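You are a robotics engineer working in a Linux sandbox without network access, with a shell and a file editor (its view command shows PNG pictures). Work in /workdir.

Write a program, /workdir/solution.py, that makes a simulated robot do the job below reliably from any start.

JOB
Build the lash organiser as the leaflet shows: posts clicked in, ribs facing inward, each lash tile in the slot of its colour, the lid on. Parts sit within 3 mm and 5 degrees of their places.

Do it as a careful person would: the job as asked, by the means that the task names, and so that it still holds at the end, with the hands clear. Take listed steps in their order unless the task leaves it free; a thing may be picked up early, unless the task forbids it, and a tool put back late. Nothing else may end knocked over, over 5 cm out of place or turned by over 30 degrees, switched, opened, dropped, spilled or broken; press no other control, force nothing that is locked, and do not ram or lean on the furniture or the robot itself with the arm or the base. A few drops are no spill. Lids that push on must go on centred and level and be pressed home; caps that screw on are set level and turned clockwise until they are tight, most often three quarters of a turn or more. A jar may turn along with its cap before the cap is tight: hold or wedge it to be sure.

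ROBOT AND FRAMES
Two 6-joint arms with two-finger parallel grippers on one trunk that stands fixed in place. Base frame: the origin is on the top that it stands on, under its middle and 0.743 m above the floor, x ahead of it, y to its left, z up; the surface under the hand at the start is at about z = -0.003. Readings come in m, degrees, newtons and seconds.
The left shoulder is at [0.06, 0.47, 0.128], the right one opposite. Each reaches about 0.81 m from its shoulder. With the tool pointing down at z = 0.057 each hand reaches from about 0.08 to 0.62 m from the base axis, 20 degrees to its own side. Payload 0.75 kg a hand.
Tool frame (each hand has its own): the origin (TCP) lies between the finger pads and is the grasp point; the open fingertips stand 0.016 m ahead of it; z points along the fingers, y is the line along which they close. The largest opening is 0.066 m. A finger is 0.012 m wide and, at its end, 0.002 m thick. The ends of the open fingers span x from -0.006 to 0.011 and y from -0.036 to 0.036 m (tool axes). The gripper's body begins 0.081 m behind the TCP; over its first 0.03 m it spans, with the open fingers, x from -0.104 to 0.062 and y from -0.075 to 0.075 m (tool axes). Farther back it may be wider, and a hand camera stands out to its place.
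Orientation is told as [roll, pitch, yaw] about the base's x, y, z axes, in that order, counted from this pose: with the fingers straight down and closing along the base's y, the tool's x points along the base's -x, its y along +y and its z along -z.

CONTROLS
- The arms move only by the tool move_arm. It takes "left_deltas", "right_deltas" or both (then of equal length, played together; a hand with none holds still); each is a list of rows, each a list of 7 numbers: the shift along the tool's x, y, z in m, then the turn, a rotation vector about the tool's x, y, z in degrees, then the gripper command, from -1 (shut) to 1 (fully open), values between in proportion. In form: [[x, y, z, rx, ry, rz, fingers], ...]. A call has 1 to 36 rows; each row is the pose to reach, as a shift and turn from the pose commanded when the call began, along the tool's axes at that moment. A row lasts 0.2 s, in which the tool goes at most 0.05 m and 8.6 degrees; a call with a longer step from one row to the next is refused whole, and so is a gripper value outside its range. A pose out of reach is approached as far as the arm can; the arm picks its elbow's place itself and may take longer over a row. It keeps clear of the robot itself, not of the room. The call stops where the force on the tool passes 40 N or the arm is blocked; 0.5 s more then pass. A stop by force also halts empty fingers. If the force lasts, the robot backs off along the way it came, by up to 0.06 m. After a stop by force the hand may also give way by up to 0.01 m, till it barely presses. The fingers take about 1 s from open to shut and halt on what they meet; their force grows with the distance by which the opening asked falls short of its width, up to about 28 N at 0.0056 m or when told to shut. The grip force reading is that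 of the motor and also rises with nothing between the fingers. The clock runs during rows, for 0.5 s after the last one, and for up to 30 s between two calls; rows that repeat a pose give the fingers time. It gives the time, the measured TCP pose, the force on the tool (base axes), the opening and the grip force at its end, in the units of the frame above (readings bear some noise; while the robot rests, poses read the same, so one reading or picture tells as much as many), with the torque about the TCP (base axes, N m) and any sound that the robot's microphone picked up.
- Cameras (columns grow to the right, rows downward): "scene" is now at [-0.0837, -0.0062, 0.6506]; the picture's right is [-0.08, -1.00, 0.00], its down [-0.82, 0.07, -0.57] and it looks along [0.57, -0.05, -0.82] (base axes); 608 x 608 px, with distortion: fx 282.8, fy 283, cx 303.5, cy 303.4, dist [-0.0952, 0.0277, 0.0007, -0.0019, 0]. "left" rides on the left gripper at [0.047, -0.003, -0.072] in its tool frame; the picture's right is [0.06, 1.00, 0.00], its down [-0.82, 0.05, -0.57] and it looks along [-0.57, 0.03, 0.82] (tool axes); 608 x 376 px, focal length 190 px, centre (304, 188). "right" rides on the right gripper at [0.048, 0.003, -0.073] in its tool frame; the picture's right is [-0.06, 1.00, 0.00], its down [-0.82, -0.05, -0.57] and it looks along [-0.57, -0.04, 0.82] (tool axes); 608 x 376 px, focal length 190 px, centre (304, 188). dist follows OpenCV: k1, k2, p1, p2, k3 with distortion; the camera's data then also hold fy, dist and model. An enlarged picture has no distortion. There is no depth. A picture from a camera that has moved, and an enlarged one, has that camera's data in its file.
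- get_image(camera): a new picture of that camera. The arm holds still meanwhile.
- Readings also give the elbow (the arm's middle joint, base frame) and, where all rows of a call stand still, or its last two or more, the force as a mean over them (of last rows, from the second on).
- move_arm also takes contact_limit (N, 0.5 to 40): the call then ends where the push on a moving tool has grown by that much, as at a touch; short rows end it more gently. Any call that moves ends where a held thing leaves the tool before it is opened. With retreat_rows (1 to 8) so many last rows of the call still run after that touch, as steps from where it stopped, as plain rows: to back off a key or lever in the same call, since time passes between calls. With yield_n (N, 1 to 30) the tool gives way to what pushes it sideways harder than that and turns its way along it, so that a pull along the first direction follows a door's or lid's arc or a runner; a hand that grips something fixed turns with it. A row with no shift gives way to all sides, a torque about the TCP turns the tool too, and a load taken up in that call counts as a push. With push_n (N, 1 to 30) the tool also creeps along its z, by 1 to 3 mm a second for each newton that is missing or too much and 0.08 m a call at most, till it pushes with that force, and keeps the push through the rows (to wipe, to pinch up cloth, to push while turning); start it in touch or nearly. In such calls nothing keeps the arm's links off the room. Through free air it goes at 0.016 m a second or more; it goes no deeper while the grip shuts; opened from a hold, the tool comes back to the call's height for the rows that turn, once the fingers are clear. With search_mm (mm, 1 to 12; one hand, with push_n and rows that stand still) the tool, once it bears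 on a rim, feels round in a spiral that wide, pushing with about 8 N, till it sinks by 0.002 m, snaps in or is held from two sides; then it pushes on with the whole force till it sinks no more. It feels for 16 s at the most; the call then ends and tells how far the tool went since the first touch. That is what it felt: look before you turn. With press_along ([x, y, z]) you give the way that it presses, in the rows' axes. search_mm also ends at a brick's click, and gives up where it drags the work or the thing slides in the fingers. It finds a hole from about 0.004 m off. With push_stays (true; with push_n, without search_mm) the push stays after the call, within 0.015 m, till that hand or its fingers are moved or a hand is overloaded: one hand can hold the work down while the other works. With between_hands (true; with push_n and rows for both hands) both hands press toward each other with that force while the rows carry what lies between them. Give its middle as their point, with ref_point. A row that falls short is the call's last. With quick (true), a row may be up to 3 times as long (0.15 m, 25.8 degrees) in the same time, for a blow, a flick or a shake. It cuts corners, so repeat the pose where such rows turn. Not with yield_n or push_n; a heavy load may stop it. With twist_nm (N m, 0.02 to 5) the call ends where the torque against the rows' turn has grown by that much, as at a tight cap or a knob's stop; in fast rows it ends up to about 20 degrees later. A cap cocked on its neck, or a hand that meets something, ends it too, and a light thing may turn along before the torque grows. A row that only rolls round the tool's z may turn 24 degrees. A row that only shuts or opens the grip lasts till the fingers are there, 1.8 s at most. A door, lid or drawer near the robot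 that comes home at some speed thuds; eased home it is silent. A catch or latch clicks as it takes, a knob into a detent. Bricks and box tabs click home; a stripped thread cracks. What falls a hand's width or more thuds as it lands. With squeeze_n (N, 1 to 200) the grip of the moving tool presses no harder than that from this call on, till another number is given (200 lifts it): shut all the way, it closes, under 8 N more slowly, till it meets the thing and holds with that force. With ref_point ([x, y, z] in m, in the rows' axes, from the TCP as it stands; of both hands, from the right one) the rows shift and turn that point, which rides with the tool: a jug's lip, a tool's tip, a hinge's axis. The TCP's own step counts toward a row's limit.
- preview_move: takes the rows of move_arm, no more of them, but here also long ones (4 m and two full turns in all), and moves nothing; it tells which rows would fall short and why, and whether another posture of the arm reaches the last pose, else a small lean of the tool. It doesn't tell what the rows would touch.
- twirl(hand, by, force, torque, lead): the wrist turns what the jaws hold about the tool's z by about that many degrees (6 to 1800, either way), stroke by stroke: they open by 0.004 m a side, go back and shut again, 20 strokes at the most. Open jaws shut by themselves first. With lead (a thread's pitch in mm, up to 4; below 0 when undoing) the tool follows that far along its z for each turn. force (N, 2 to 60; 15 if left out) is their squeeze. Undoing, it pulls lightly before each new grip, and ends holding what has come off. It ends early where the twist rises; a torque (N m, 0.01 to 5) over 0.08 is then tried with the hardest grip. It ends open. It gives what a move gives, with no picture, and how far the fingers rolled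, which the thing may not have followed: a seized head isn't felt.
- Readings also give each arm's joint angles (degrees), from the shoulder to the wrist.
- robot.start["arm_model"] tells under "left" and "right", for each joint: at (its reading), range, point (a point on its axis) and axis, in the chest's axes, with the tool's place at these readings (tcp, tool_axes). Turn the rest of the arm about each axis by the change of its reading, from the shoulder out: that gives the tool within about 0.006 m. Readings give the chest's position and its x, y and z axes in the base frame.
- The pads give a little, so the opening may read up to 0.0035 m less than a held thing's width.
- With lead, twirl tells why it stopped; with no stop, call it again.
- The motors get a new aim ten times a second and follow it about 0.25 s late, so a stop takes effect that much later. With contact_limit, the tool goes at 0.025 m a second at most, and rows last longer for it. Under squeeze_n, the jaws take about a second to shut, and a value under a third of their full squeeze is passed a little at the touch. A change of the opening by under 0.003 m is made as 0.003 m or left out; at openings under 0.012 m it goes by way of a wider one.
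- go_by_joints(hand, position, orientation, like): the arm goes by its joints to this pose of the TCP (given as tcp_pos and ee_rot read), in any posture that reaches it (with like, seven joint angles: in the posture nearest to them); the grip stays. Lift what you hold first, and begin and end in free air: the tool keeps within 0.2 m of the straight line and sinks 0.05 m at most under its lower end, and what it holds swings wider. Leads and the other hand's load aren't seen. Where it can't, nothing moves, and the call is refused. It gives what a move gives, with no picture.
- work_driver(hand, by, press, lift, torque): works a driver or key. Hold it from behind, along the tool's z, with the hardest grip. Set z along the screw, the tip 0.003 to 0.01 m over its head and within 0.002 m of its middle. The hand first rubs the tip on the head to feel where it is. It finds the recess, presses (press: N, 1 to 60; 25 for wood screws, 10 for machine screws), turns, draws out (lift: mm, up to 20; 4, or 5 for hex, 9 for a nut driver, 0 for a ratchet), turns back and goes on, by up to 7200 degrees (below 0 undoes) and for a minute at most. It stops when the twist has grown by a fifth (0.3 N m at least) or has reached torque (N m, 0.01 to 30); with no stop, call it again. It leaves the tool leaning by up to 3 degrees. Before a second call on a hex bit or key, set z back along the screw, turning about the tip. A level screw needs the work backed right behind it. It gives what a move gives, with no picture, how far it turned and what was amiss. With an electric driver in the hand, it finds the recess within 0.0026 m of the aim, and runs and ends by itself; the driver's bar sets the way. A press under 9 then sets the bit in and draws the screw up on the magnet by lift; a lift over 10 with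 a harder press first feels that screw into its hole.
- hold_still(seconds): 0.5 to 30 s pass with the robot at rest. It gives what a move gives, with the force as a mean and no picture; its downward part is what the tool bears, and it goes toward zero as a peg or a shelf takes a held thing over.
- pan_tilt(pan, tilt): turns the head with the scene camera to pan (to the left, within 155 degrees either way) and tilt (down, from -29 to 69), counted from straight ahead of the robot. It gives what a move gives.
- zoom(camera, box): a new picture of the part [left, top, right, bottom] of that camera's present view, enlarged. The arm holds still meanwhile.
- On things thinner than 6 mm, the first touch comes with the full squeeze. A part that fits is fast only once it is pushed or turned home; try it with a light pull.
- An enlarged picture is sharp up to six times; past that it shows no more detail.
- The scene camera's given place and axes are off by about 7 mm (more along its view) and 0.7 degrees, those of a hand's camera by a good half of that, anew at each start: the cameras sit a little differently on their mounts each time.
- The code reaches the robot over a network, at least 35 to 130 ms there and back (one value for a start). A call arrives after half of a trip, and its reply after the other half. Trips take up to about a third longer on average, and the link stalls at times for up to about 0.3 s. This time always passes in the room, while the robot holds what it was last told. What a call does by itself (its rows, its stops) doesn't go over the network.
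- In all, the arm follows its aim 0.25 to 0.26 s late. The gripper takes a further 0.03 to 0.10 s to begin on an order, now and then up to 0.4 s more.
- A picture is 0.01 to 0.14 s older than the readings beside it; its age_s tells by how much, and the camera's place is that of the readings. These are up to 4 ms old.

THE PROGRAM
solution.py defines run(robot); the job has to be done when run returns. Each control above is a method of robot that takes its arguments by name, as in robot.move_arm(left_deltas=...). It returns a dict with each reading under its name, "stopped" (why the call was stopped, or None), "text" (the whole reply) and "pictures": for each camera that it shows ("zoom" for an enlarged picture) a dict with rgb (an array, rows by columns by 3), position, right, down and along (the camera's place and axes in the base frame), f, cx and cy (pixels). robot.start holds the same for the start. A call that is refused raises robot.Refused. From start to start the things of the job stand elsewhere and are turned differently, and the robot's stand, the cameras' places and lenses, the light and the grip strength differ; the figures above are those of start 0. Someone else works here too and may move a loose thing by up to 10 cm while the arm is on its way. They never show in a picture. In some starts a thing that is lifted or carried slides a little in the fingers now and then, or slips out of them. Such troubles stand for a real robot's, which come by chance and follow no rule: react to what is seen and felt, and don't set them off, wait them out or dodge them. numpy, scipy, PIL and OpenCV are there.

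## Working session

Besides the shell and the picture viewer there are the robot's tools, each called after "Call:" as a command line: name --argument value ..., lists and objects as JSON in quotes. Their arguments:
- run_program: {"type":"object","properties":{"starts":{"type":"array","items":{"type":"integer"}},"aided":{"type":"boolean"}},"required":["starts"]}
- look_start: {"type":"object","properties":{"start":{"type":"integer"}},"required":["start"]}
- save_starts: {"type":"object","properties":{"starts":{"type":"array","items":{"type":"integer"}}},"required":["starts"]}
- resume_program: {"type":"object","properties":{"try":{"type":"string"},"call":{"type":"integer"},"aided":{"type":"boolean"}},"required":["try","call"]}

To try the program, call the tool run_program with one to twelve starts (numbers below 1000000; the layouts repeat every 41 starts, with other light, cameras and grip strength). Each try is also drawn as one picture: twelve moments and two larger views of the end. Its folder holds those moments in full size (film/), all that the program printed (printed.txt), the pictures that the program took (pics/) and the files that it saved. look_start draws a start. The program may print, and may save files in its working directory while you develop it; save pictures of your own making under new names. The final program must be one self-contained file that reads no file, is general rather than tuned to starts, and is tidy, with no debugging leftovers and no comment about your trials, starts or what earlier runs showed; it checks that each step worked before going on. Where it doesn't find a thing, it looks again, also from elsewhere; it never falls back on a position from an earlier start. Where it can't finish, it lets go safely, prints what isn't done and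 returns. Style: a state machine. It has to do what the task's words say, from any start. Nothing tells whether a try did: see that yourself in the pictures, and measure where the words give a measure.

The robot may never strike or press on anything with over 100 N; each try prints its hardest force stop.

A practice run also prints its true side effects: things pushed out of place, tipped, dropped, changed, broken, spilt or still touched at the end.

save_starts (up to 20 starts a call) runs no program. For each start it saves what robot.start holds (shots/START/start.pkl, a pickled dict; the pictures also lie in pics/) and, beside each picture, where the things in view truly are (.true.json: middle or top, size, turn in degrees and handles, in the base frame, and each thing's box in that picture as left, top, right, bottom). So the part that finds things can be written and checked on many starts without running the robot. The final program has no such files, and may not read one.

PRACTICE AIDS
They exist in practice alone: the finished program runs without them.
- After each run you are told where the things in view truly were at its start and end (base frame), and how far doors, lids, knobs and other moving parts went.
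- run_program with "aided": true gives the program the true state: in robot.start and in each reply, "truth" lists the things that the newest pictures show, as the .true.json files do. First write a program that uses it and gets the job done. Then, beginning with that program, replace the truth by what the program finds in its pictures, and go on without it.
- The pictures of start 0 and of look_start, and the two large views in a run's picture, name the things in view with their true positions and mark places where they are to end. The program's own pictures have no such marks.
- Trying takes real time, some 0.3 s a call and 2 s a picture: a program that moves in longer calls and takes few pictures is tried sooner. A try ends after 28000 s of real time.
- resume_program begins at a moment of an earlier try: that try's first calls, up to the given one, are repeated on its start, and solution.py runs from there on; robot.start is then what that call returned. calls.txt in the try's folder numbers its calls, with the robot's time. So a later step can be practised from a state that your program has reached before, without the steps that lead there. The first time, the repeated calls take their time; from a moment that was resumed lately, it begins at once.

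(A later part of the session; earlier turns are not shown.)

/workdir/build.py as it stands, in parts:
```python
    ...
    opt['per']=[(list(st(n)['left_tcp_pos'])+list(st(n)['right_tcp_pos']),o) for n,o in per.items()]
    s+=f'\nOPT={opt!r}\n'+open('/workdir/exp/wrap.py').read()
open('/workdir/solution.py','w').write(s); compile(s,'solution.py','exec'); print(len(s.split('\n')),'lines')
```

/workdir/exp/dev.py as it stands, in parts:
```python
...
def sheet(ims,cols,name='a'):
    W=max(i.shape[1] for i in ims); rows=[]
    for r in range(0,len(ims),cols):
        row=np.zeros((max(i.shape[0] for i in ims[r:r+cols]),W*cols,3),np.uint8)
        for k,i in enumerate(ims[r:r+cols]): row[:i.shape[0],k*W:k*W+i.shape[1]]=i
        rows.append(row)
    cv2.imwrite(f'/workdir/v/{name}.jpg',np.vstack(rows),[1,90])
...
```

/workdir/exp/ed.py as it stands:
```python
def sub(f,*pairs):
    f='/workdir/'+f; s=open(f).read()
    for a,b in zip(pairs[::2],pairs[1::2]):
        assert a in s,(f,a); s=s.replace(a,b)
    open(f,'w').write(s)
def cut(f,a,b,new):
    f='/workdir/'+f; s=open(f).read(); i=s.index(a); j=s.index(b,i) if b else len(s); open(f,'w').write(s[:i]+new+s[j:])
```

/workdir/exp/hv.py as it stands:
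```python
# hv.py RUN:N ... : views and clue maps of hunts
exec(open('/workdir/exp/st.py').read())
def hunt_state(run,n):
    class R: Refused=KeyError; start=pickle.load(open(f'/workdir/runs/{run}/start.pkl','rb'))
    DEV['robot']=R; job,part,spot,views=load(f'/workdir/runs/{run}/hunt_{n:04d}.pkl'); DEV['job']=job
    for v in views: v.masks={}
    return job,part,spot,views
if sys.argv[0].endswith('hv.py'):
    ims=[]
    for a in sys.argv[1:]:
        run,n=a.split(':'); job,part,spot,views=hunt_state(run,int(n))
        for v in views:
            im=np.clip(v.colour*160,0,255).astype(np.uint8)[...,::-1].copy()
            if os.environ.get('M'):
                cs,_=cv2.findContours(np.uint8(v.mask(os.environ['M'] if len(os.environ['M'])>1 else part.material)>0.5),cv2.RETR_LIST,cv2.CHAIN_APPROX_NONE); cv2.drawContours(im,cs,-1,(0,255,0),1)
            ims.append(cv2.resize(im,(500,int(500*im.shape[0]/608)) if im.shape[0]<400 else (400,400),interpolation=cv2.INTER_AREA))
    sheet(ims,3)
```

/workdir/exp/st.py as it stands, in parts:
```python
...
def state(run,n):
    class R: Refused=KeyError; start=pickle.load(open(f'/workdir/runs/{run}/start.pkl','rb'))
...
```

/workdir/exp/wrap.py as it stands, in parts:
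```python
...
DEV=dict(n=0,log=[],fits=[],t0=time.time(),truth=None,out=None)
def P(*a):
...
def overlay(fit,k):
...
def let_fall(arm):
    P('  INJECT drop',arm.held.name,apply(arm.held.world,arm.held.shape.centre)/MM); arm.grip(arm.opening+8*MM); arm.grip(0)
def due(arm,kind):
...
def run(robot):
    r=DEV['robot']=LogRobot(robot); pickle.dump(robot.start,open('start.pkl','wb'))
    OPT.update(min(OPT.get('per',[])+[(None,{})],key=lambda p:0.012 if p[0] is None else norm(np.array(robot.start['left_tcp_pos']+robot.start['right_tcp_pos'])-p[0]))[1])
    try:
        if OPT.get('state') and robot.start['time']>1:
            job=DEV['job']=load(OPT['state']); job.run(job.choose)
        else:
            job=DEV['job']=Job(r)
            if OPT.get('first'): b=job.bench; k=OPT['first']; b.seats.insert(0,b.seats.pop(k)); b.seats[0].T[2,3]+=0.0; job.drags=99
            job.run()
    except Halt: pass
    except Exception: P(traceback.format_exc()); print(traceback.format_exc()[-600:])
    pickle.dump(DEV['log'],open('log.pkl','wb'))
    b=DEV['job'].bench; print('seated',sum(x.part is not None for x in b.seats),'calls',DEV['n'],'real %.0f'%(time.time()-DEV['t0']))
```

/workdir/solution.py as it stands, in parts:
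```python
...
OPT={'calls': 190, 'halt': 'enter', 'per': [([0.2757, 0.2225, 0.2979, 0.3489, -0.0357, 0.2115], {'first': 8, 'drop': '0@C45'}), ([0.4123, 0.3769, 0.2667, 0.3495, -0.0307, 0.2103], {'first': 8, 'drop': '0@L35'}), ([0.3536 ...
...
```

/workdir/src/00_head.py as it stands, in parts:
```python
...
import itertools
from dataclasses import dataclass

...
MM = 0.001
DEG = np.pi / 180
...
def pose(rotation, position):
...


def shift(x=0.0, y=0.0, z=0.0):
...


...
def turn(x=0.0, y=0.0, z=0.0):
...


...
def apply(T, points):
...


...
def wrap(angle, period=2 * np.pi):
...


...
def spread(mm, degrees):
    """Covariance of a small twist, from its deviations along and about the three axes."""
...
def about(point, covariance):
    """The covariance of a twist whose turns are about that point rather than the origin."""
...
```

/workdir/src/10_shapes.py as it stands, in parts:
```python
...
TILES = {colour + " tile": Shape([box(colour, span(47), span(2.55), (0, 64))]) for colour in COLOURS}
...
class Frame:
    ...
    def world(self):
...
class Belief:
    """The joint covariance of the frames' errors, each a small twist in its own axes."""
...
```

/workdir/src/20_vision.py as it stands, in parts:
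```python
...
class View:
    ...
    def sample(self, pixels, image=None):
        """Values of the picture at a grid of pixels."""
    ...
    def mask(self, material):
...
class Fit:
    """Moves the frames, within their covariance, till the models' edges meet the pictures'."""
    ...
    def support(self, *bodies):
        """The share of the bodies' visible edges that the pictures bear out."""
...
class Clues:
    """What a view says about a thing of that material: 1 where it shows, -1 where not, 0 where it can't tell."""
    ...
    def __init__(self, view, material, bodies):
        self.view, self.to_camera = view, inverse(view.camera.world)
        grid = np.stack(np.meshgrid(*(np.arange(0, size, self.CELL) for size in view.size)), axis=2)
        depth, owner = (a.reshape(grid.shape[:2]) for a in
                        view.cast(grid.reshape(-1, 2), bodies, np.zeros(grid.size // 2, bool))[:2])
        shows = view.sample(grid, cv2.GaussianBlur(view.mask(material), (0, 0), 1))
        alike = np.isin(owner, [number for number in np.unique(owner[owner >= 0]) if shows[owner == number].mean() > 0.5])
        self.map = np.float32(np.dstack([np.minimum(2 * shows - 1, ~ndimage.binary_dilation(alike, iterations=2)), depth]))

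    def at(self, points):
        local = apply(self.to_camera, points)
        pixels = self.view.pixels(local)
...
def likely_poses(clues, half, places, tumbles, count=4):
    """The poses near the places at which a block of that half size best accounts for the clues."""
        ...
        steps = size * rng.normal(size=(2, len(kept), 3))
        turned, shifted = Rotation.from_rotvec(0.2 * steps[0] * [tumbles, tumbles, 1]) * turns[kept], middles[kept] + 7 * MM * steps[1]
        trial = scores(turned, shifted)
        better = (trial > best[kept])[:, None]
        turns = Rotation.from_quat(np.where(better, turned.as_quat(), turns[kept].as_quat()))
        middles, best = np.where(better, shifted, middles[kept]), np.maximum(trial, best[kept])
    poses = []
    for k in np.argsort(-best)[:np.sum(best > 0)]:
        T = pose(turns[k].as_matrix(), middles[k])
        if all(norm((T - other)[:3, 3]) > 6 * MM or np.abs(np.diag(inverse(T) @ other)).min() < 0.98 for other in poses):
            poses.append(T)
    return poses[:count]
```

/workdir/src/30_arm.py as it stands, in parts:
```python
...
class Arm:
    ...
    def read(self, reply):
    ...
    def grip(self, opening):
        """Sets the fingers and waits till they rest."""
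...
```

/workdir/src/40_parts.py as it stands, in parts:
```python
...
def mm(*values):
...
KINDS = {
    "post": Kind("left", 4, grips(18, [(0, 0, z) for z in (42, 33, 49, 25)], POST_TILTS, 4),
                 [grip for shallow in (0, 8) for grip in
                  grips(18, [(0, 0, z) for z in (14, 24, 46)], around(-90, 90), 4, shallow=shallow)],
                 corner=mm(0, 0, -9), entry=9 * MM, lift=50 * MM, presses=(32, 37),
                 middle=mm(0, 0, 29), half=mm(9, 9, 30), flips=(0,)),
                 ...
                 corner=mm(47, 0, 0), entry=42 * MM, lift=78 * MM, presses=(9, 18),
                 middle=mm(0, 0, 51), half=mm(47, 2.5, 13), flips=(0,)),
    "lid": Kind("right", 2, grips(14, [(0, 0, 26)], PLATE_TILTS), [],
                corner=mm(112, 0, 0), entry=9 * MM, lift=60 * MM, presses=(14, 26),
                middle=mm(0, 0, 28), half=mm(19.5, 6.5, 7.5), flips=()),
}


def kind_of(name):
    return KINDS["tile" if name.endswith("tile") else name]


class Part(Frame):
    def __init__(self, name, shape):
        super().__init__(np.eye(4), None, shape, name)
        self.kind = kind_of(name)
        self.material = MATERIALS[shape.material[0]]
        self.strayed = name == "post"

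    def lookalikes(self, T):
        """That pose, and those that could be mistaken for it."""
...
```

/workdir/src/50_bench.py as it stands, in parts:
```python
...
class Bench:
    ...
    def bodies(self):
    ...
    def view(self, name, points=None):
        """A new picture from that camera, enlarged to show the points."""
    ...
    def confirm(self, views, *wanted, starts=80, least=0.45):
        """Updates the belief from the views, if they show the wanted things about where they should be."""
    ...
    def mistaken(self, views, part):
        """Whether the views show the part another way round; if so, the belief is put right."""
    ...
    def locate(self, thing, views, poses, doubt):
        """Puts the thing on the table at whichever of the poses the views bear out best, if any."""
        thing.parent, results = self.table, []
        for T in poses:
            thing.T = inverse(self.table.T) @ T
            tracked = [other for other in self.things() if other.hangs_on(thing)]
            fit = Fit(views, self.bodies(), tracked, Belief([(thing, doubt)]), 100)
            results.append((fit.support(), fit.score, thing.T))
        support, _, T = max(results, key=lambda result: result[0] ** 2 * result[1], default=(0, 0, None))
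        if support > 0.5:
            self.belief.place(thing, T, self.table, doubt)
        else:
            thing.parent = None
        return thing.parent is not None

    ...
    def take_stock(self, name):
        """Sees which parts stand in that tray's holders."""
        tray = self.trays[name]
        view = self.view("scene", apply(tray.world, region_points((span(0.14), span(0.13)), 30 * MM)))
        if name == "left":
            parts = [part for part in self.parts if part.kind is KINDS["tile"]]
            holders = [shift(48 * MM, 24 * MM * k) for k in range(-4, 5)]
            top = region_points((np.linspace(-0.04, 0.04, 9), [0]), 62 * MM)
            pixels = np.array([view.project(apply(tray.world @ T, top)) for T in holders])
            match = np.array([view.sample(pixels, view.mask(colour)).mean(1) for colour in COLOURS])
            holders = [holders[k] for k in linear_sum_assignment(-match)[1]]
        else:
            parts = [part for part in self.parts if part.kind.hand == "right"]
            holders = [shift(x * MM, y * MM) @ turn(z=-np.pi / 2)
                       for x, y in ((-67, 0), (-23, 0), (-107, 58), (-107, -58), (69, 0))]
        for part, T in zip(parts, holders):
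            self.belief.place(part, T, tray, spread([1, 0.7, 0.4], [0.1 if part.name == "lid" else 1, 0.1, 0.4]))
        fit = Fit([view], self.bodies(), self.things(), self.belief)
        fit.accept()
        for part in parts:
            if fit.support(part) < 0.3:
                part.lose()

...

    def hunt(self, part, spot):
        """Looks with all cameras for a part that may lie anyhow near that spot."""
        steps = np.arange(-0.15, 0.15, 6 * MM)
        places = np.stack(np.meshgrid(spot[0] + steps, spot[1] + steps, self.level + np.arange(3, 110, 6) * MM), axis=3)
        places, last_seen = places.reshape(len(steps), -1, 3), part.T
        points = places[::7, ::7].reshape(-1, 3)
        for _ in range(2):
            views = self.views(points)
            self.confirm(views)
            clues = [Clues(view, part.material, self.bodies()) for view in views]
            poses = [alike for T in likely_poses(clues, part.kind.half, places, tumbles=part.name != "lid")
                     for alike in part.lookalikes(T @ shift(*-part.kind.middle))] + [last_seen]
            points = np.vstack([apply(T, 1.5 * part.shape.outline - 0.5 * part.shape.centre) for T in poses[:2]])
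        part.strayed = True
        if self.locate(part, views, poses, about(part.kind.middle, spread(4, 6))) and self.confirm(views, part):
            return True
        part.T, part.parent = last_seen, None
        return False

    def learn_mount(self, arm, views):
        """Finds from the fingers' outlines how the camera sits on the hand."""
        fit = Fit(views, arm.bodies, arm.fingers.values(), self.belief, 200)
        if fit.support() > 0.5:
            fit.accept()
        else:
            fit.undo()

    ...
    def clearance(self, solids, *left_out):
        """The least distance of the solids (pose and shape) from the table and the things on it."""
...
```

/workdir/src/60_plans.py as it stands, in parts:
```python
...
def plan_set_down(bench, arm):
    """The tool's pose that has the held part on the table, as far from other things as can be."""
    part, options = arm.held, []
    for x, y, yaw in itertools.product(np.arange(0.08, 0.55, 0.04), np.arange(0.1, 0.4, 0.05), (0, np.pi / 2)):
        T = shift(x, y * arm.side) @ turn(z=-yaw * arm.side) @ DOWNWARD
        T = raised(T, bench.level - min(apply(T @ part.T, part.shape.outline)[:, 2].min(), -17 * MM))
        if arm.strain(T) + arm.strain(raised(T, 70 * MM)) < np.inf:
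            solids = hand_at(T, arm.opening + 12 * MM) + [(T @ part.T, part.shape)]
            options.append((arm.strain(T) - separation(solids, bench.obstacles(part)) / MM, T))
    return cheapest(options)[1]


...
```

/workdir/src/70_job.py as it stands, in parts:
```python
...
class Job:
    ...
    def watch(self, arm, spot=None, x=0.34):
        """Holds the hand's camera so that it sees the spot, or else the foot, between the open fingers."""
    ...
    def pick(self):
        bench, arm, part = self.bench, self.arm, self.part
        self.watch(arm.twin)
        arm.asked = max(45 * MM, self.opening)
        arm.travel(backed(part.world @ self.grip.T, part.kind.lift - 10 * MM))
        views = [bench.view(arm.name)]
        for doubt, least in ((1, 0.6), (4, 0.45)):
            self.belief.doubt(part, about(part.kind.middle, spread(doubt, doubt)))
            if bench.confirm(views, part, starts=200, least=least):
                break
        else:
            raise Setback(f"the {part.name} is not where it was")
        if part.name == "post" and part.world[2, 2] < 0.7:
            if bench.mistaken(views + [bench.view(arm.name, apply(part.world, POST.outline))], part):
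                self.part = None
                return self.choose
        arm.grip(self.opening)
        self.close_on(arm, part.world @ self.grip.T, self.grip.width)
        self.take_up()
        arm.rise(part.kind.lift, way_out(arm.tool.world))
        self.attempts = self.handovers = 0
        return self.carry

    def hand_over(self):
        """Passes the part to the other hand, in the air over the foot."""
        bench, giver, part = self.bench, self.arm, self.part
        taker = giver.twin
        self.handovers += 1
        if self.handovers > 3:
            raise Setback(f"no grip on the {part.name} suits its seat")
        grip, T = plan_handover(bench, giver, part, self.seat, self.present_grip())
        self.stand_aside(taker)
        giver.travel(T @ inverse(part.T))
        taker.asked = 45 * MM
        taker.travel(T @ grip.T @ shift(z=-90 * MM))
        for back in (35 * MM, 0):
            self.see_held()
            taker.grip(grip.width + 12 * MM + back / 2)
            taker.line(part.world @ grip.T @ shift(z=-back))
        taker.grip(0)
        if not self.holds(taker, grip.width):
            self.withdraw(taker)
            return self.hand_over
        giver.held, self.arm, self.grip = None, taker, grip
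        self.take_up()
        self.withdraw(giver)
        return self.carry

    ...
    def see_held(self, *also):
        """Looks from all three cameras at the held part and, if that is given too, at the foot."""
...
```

View /workdir/v/a.jpg

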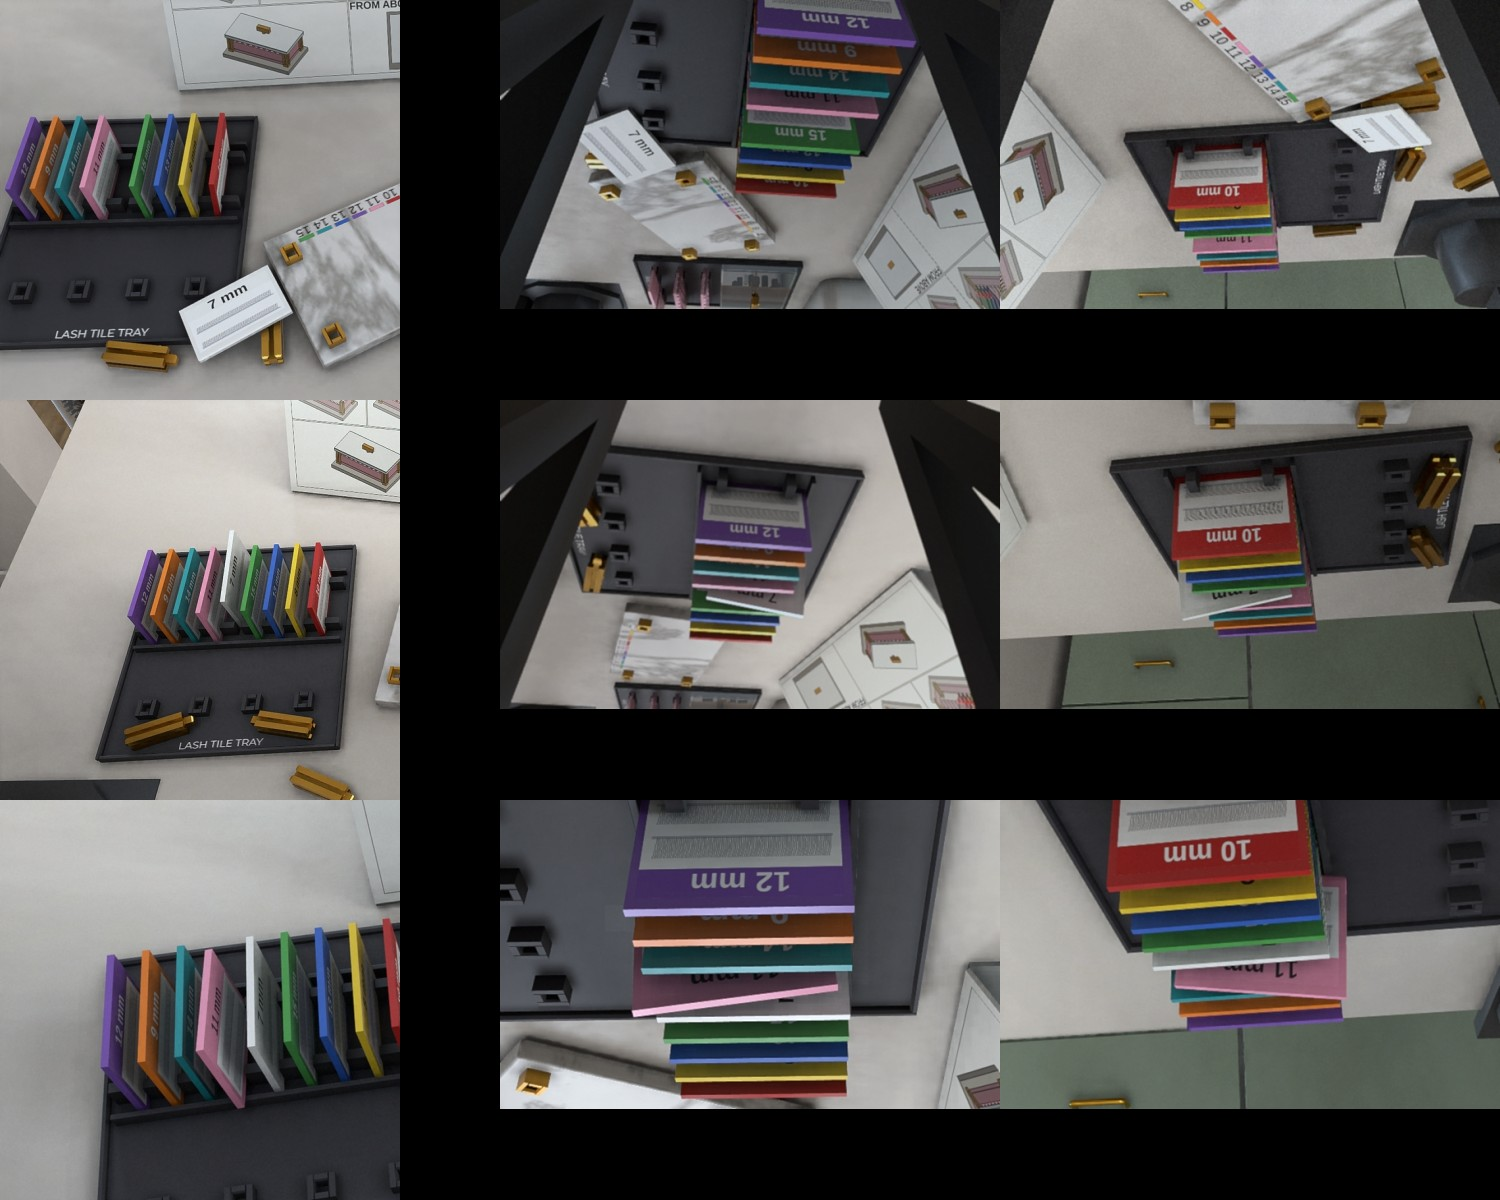

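```bash
cd /workdir && cat > /tmp/e.py <<'EOF'
exec(open('/workdir/exp/ed.py').read())
sub('src/00_head.py','import dataclass','import dataclass, replace')
sub('src/40_parts.py','''half=mm(19.5, 6.5, 7.5), flips=()),
}
''','''half=mm(19.5, 6.5, 7.5), flips=()),
}
KINDS["white tile"] = replace(KINDS["tile"], middle=mm(0, 0, 32), half=mm(47, 2.5, 32), flips=())
''','''KINDS["tile" if name.endswith("tile") else name]''','''KINDS.get(name, KINDS["tile"])''',
'middle=mm(0, 0, 51), half=mm(47, 2.5, 13)','middle=mm(0, 0, 54), half=mm(47, 2.5, 10)',
'''        self.strayed = name == "post"
''','''        self.strayed, self.taken_from = name == "post", []
''')
sub('src/20_vision.py','''        shows = view.sample(grid, cv2.GaussianBlur(view.mask(material), (0, 0), 1))
''','''        shows = view.sample(grid, cv2.GaussianBlur(view.mask(material), (0, 0), 1))
        table = (owner < 0) & (shows > 0.5)
        if material == "white" and table.any():
            red, _, blue = np.moveaxis(view.sample(grid, cv2.GaussianBlur(view.colour, (0, 0), 2)) + 0.01, 2, 0)
            shows *= np.clip((blue / red / np.percentile((blue / red)[table], 35) - 1.025) / 0.04, 0, 1)
''',
'''        T = pose(turns[k].as_matrix(), middles[k])
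''','''        T = pose(turns[k].as_matrix(), middles[k])
        T = T @ turn(x=np.pi * (T[2, 2] < 0))
''')
sub('src/50_bench.py','part.kind is KINDS["tile"]','part.name in TILES')
cut('src/50_bench.py','    def hunt(','    def learn_mount','''    def hunt(self, part, spot):
        """Looks with all cameras, from afar and then closer, for a part that may lie anyhow near that spot."""
        steps = np.arange(-0.15, 0.15, 6 * MM)
        places = np.stack(np.meshgrid(spot[0] + steps, spot[1] + steps, self.level + np.arange(3, 110, 6) * MM), axis=3)
        places, last_seen, found = places.reshape(len(steps), -1, 3), part.T, []
        points = places[::7, ::7].reshape(-1, 3)
        for _ in range(2):
            part.T, part.parent = last_seen, None
            views = self.views(points)
            self.confirm(views)
            clues = [Clues(view, part.material, self.bodies()) for view in views]
            poses = [alike for T in likely_poses(clues, part.kind.half, places, tumbles=part.name != "lid")
                     for alike in part.lookalikes(T @ shift(*-part.kind.middle))]
            poses += [T @ shift(x * MM) for T in part.taken_from for x in (0, -12, 12)] + found + [last_seen]
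            if self.locate(part, views, poses, about(part.kind.middle, spread(5, 7))):
                found = [part.world]
            points = apply((found or poses)[0], 1.8 * part.shape.outline - 0.8 * part.shape.centre)
        part.strayed = True
        if part.parent is None or not self.confirm(views, part):
            part.T, part.parent = last_seen, None
        return part.parent is not None

''')
sub('src/50_bench.py','''            results.append((fit.support(), fit.score, thing.T))
''','''            if len(views) == 1 or self.clearance([(thing.world, thing.shape)], thing) > -4.5 * MM:
                results.append((fit.support(), fit.score, thing.T))
''')
sub('src/70_job.py','''        arm.grip(self.opening)
''','''        part.taken_from = [part.world]
        arm.grip(self.opening)
''')
sub('src/60_plans.py','np.arange(0.08, 0.55, 0.04)','np.arange(0.08, 0.45, 0.04)')
EOF
python3 /tmp/e.py; cat > exp/ht.py <<'EOF'
# ht.py RUN:N ... : reruns the hunt on dumped views
exec(open('/workdir/exp/hv.py').read())
import re
ims=[]; savefit=lambda *a:None; P=lambda *a:None; dump=lambda *a:None
for a in sys.argv[1:]:
    run,n=a.split(':'); job,part,spot,views=hunt_state(run,int(n)); b=job.bench
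    part.kind=kind_of(part.name)
    txt=open(f'/workdir/runs/{run}/dev.txt').read()
    if not hasattr(part,'taken_from'):
        k=max(int(x) for x in re.findall(r'\[(\d+)\] choose',txt) if int(x)<int(n)); j0=state(run,k); DEV['job']=job
        part.taken_from=[j0.bench.parts[b.parts.index(part)].world]
    b.views=lambda p:views; t=time.time(); r=b.hunt(part,spot)
    tr=[l for l in txt.split('\n') if 'HUNT' in l and int(l[1:l.index(']')])>=int(n)][0].split('{')[-1]
    f=Fit(views,b.bodies(),[part],Belief([(part,spread(.1,.1))]),2) if r else None
    print(a,part.name,r,'%.0fs'%(time.time()-t),r and '%.2f'%f.support(),np.round(apply(part.world,part.shape.centre)/MM),'tilt %.0f'%(np.arccos(part.world[2,2])/DEG),tr[:75],flush=True)
    if r: ims+=[cv2.resize(o,None,fx=.6,fy=.6,interpolation=cv2.INTER_AREA) for o in (overlay(f,k) for k in range(3))]
if ims: sheet(ims,3)
EOF
export OMP_NUM_THREADS=1 OPENBLAS_NUM_THREADS=1; python3 exp/ht.py 015_start1:58 015_start2:58 015_start3:58 015_start3:61 015_start3:98 015_start14:58 015_start13:91 > /tmp/a.txt 2>&1 & python3 exp/ht.py 015_start4:58 015_start5:58 015_start5:61 015_start6:58 015_start9:60 015_start9:63 015_start12:58 ; wait; cat /tmp/a.txt
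```

```text
015_start4:58 red tile True 3s 0.90 [397. 145.  19.] tilt 95 '([0.39, 0.14, 0.02], 18.0, 96)'}
015_start5:58 blue tile True 3s 0.79 [343.  45.   3.] tilt 81 '([0.349, 0.045, 0.003], -22.0, 82)'}
015_start5:61 blue tile True 3s 0.87 [343.  45.   2.] tilt 81 '([0.349, 0.045, 0.003], -22.0, 82)'}
015_start6:58 side panel True 6s 0.81 [ 304. -350.   24.] tilt 179 '([0.302, -0.354, 0.025], -91.0, 0)', '([0.258, -0.352, 0.025], -91.0, 0)'}
015_start9:60 end panel True 2s 0.87 [ 251. -397.   11.] tilt 91 '([0.255, -0.396, 0.013], -103.0, 90)', '([0.252, -0.281, 0.02], -92.0, 0)'
015_start9:63 end panel True 3s 0.97 [ 251. -397.   12.] tilt 90 '([0.255, -0.396, 0.013], -103.0, 90)', '([0.252, -0.281, 0.02], -92.0, 0)'
015_start12:58 side panel True 5s 0.97 [ 332. -187.   12.] tilt 1 '([0.348, -0.356, 0.02], -91.0, 0)', '([0.335, -0.187, 0.014], 17.0, 0)'}
015_start1:58 white tile True 3s 0.63 [235. 154.  16.] tilt 81 '([0.236, 0.15, 0.018], -61.0, 99)'}
015_start2:58 white tile True 3s 0.57 [401. 309.  40.] tilt 7 '([0.395, 0.315, 0.043], 3.0, 8)'}
015_start3:58 pink tile True 3s 0.91 [337. 264.  33.] tilt 9 '([0.339, 0.27, 0.035], 6.0, 9)'}
015_start3:61 pink tile True 3s 0.97 [337. 264.  33.] tilt 9 '([0.339, 0.27, 0.035], 6.0, 9)'}
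015_start3:98 pink tile True 3s 0.92 [337. 264.  34.] tilt 9 '([0.339, 0.27, 0.035], 6.0, 9)'}
015_start14:58 orange tile True 3s 0.94 [366. 375.  33.] tilt 15 '([0.364, 0.371, 0.035], 3.0, 15)'}
015_start13:91 lid True 3s 0.83 [ 393. -266.   23.] tilt 4 '([0.393, -0.265, 0.025], -40.0, 4)'}
```

```bash
cd /workdir && cat > /tmp/e.py <<'EOF'
exec(open('/workdir/exp/ed.py').read())
sub('src/50_bench.py','> -4.5 * MM','> -6 * MM')
sub('src/70_job.py','''        for back in (35 * MM, 0):
            self.see_held()
''','''        for back in (35 * MM, 0):
            views = self.see_held()
            if back and part.strayed and bench.mistaken(views, part):
                self.watch(taker)
                return self.carry
''')
sub('exp/wrap.py','''    try:
        if OPT.get('state')''','''    if OPT.get('ndrop'):
        g=np.random.default_rng(int(robot.start['pictures']['scene']['rgb'].sum())); OPT['drop']=','.join(f"{k}@"+(f"L{g.integers(20,50)}" if g.random()<0.3 else f"C{g.integers(10,101)}") for k in g.choice(np.arange(OPT.get('dropfrom',0),18),OPT['ndrop'],replace=False)); P(OPT['drop'])
    try:
        if OPT.get('state')''','''arm.grip(arm.opening+8*MM); arm.grip(0)''','''arm.grip(arm.opening+8*MM); arm.grip(1e-9); arm.asked=0''')
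EOF
python3 /tmp/e.py; python3 exp/ht.py 015_start6:58; python3 build.py calls=1400 ndrop=3; cat > sm <<'EOF'
#!/bin/bash
# sm RUNPREFIX: one line of events per run
for d in /workdir/runs/$1_*; do echo -n "$(basename $d): "; grep -E 'SETBACK|STOPPED|back_out|Traceback|REFUSED|hand_over|drag|finish|set_down|INJECT|HUNT|FLIPPED' $d/dev.txt | sed -E "s/SETBACK Setback//; s/STOPPED stopped in row [0-9]+ //; s/; the commanded.*//; s/hand_over/H/; s/back_out/B/; s/drag/D/; s/ *INJECT drop ([a-z ]+) \[.*/DROP \1/; s/ *HUNT [a-z ]+ True.*/found/; s/ *HUNT [a-z ]+ False.*/-/; s/ *FLIPPED/FLIP/; s/\] /]/; s/ +$//" | grep -v 'stopped on its way' | tr '\n' ' '; echo; done
EOF
```

```text
015_start6:58 side panel True 6s 0.92 [ 304. -349.   24.] tilt 0 '([0.302, -0.354, 0.025], -91.0, 0)', '([0.258, -0.352, 0.025], -91.0, 0)'}
1975 lines
```

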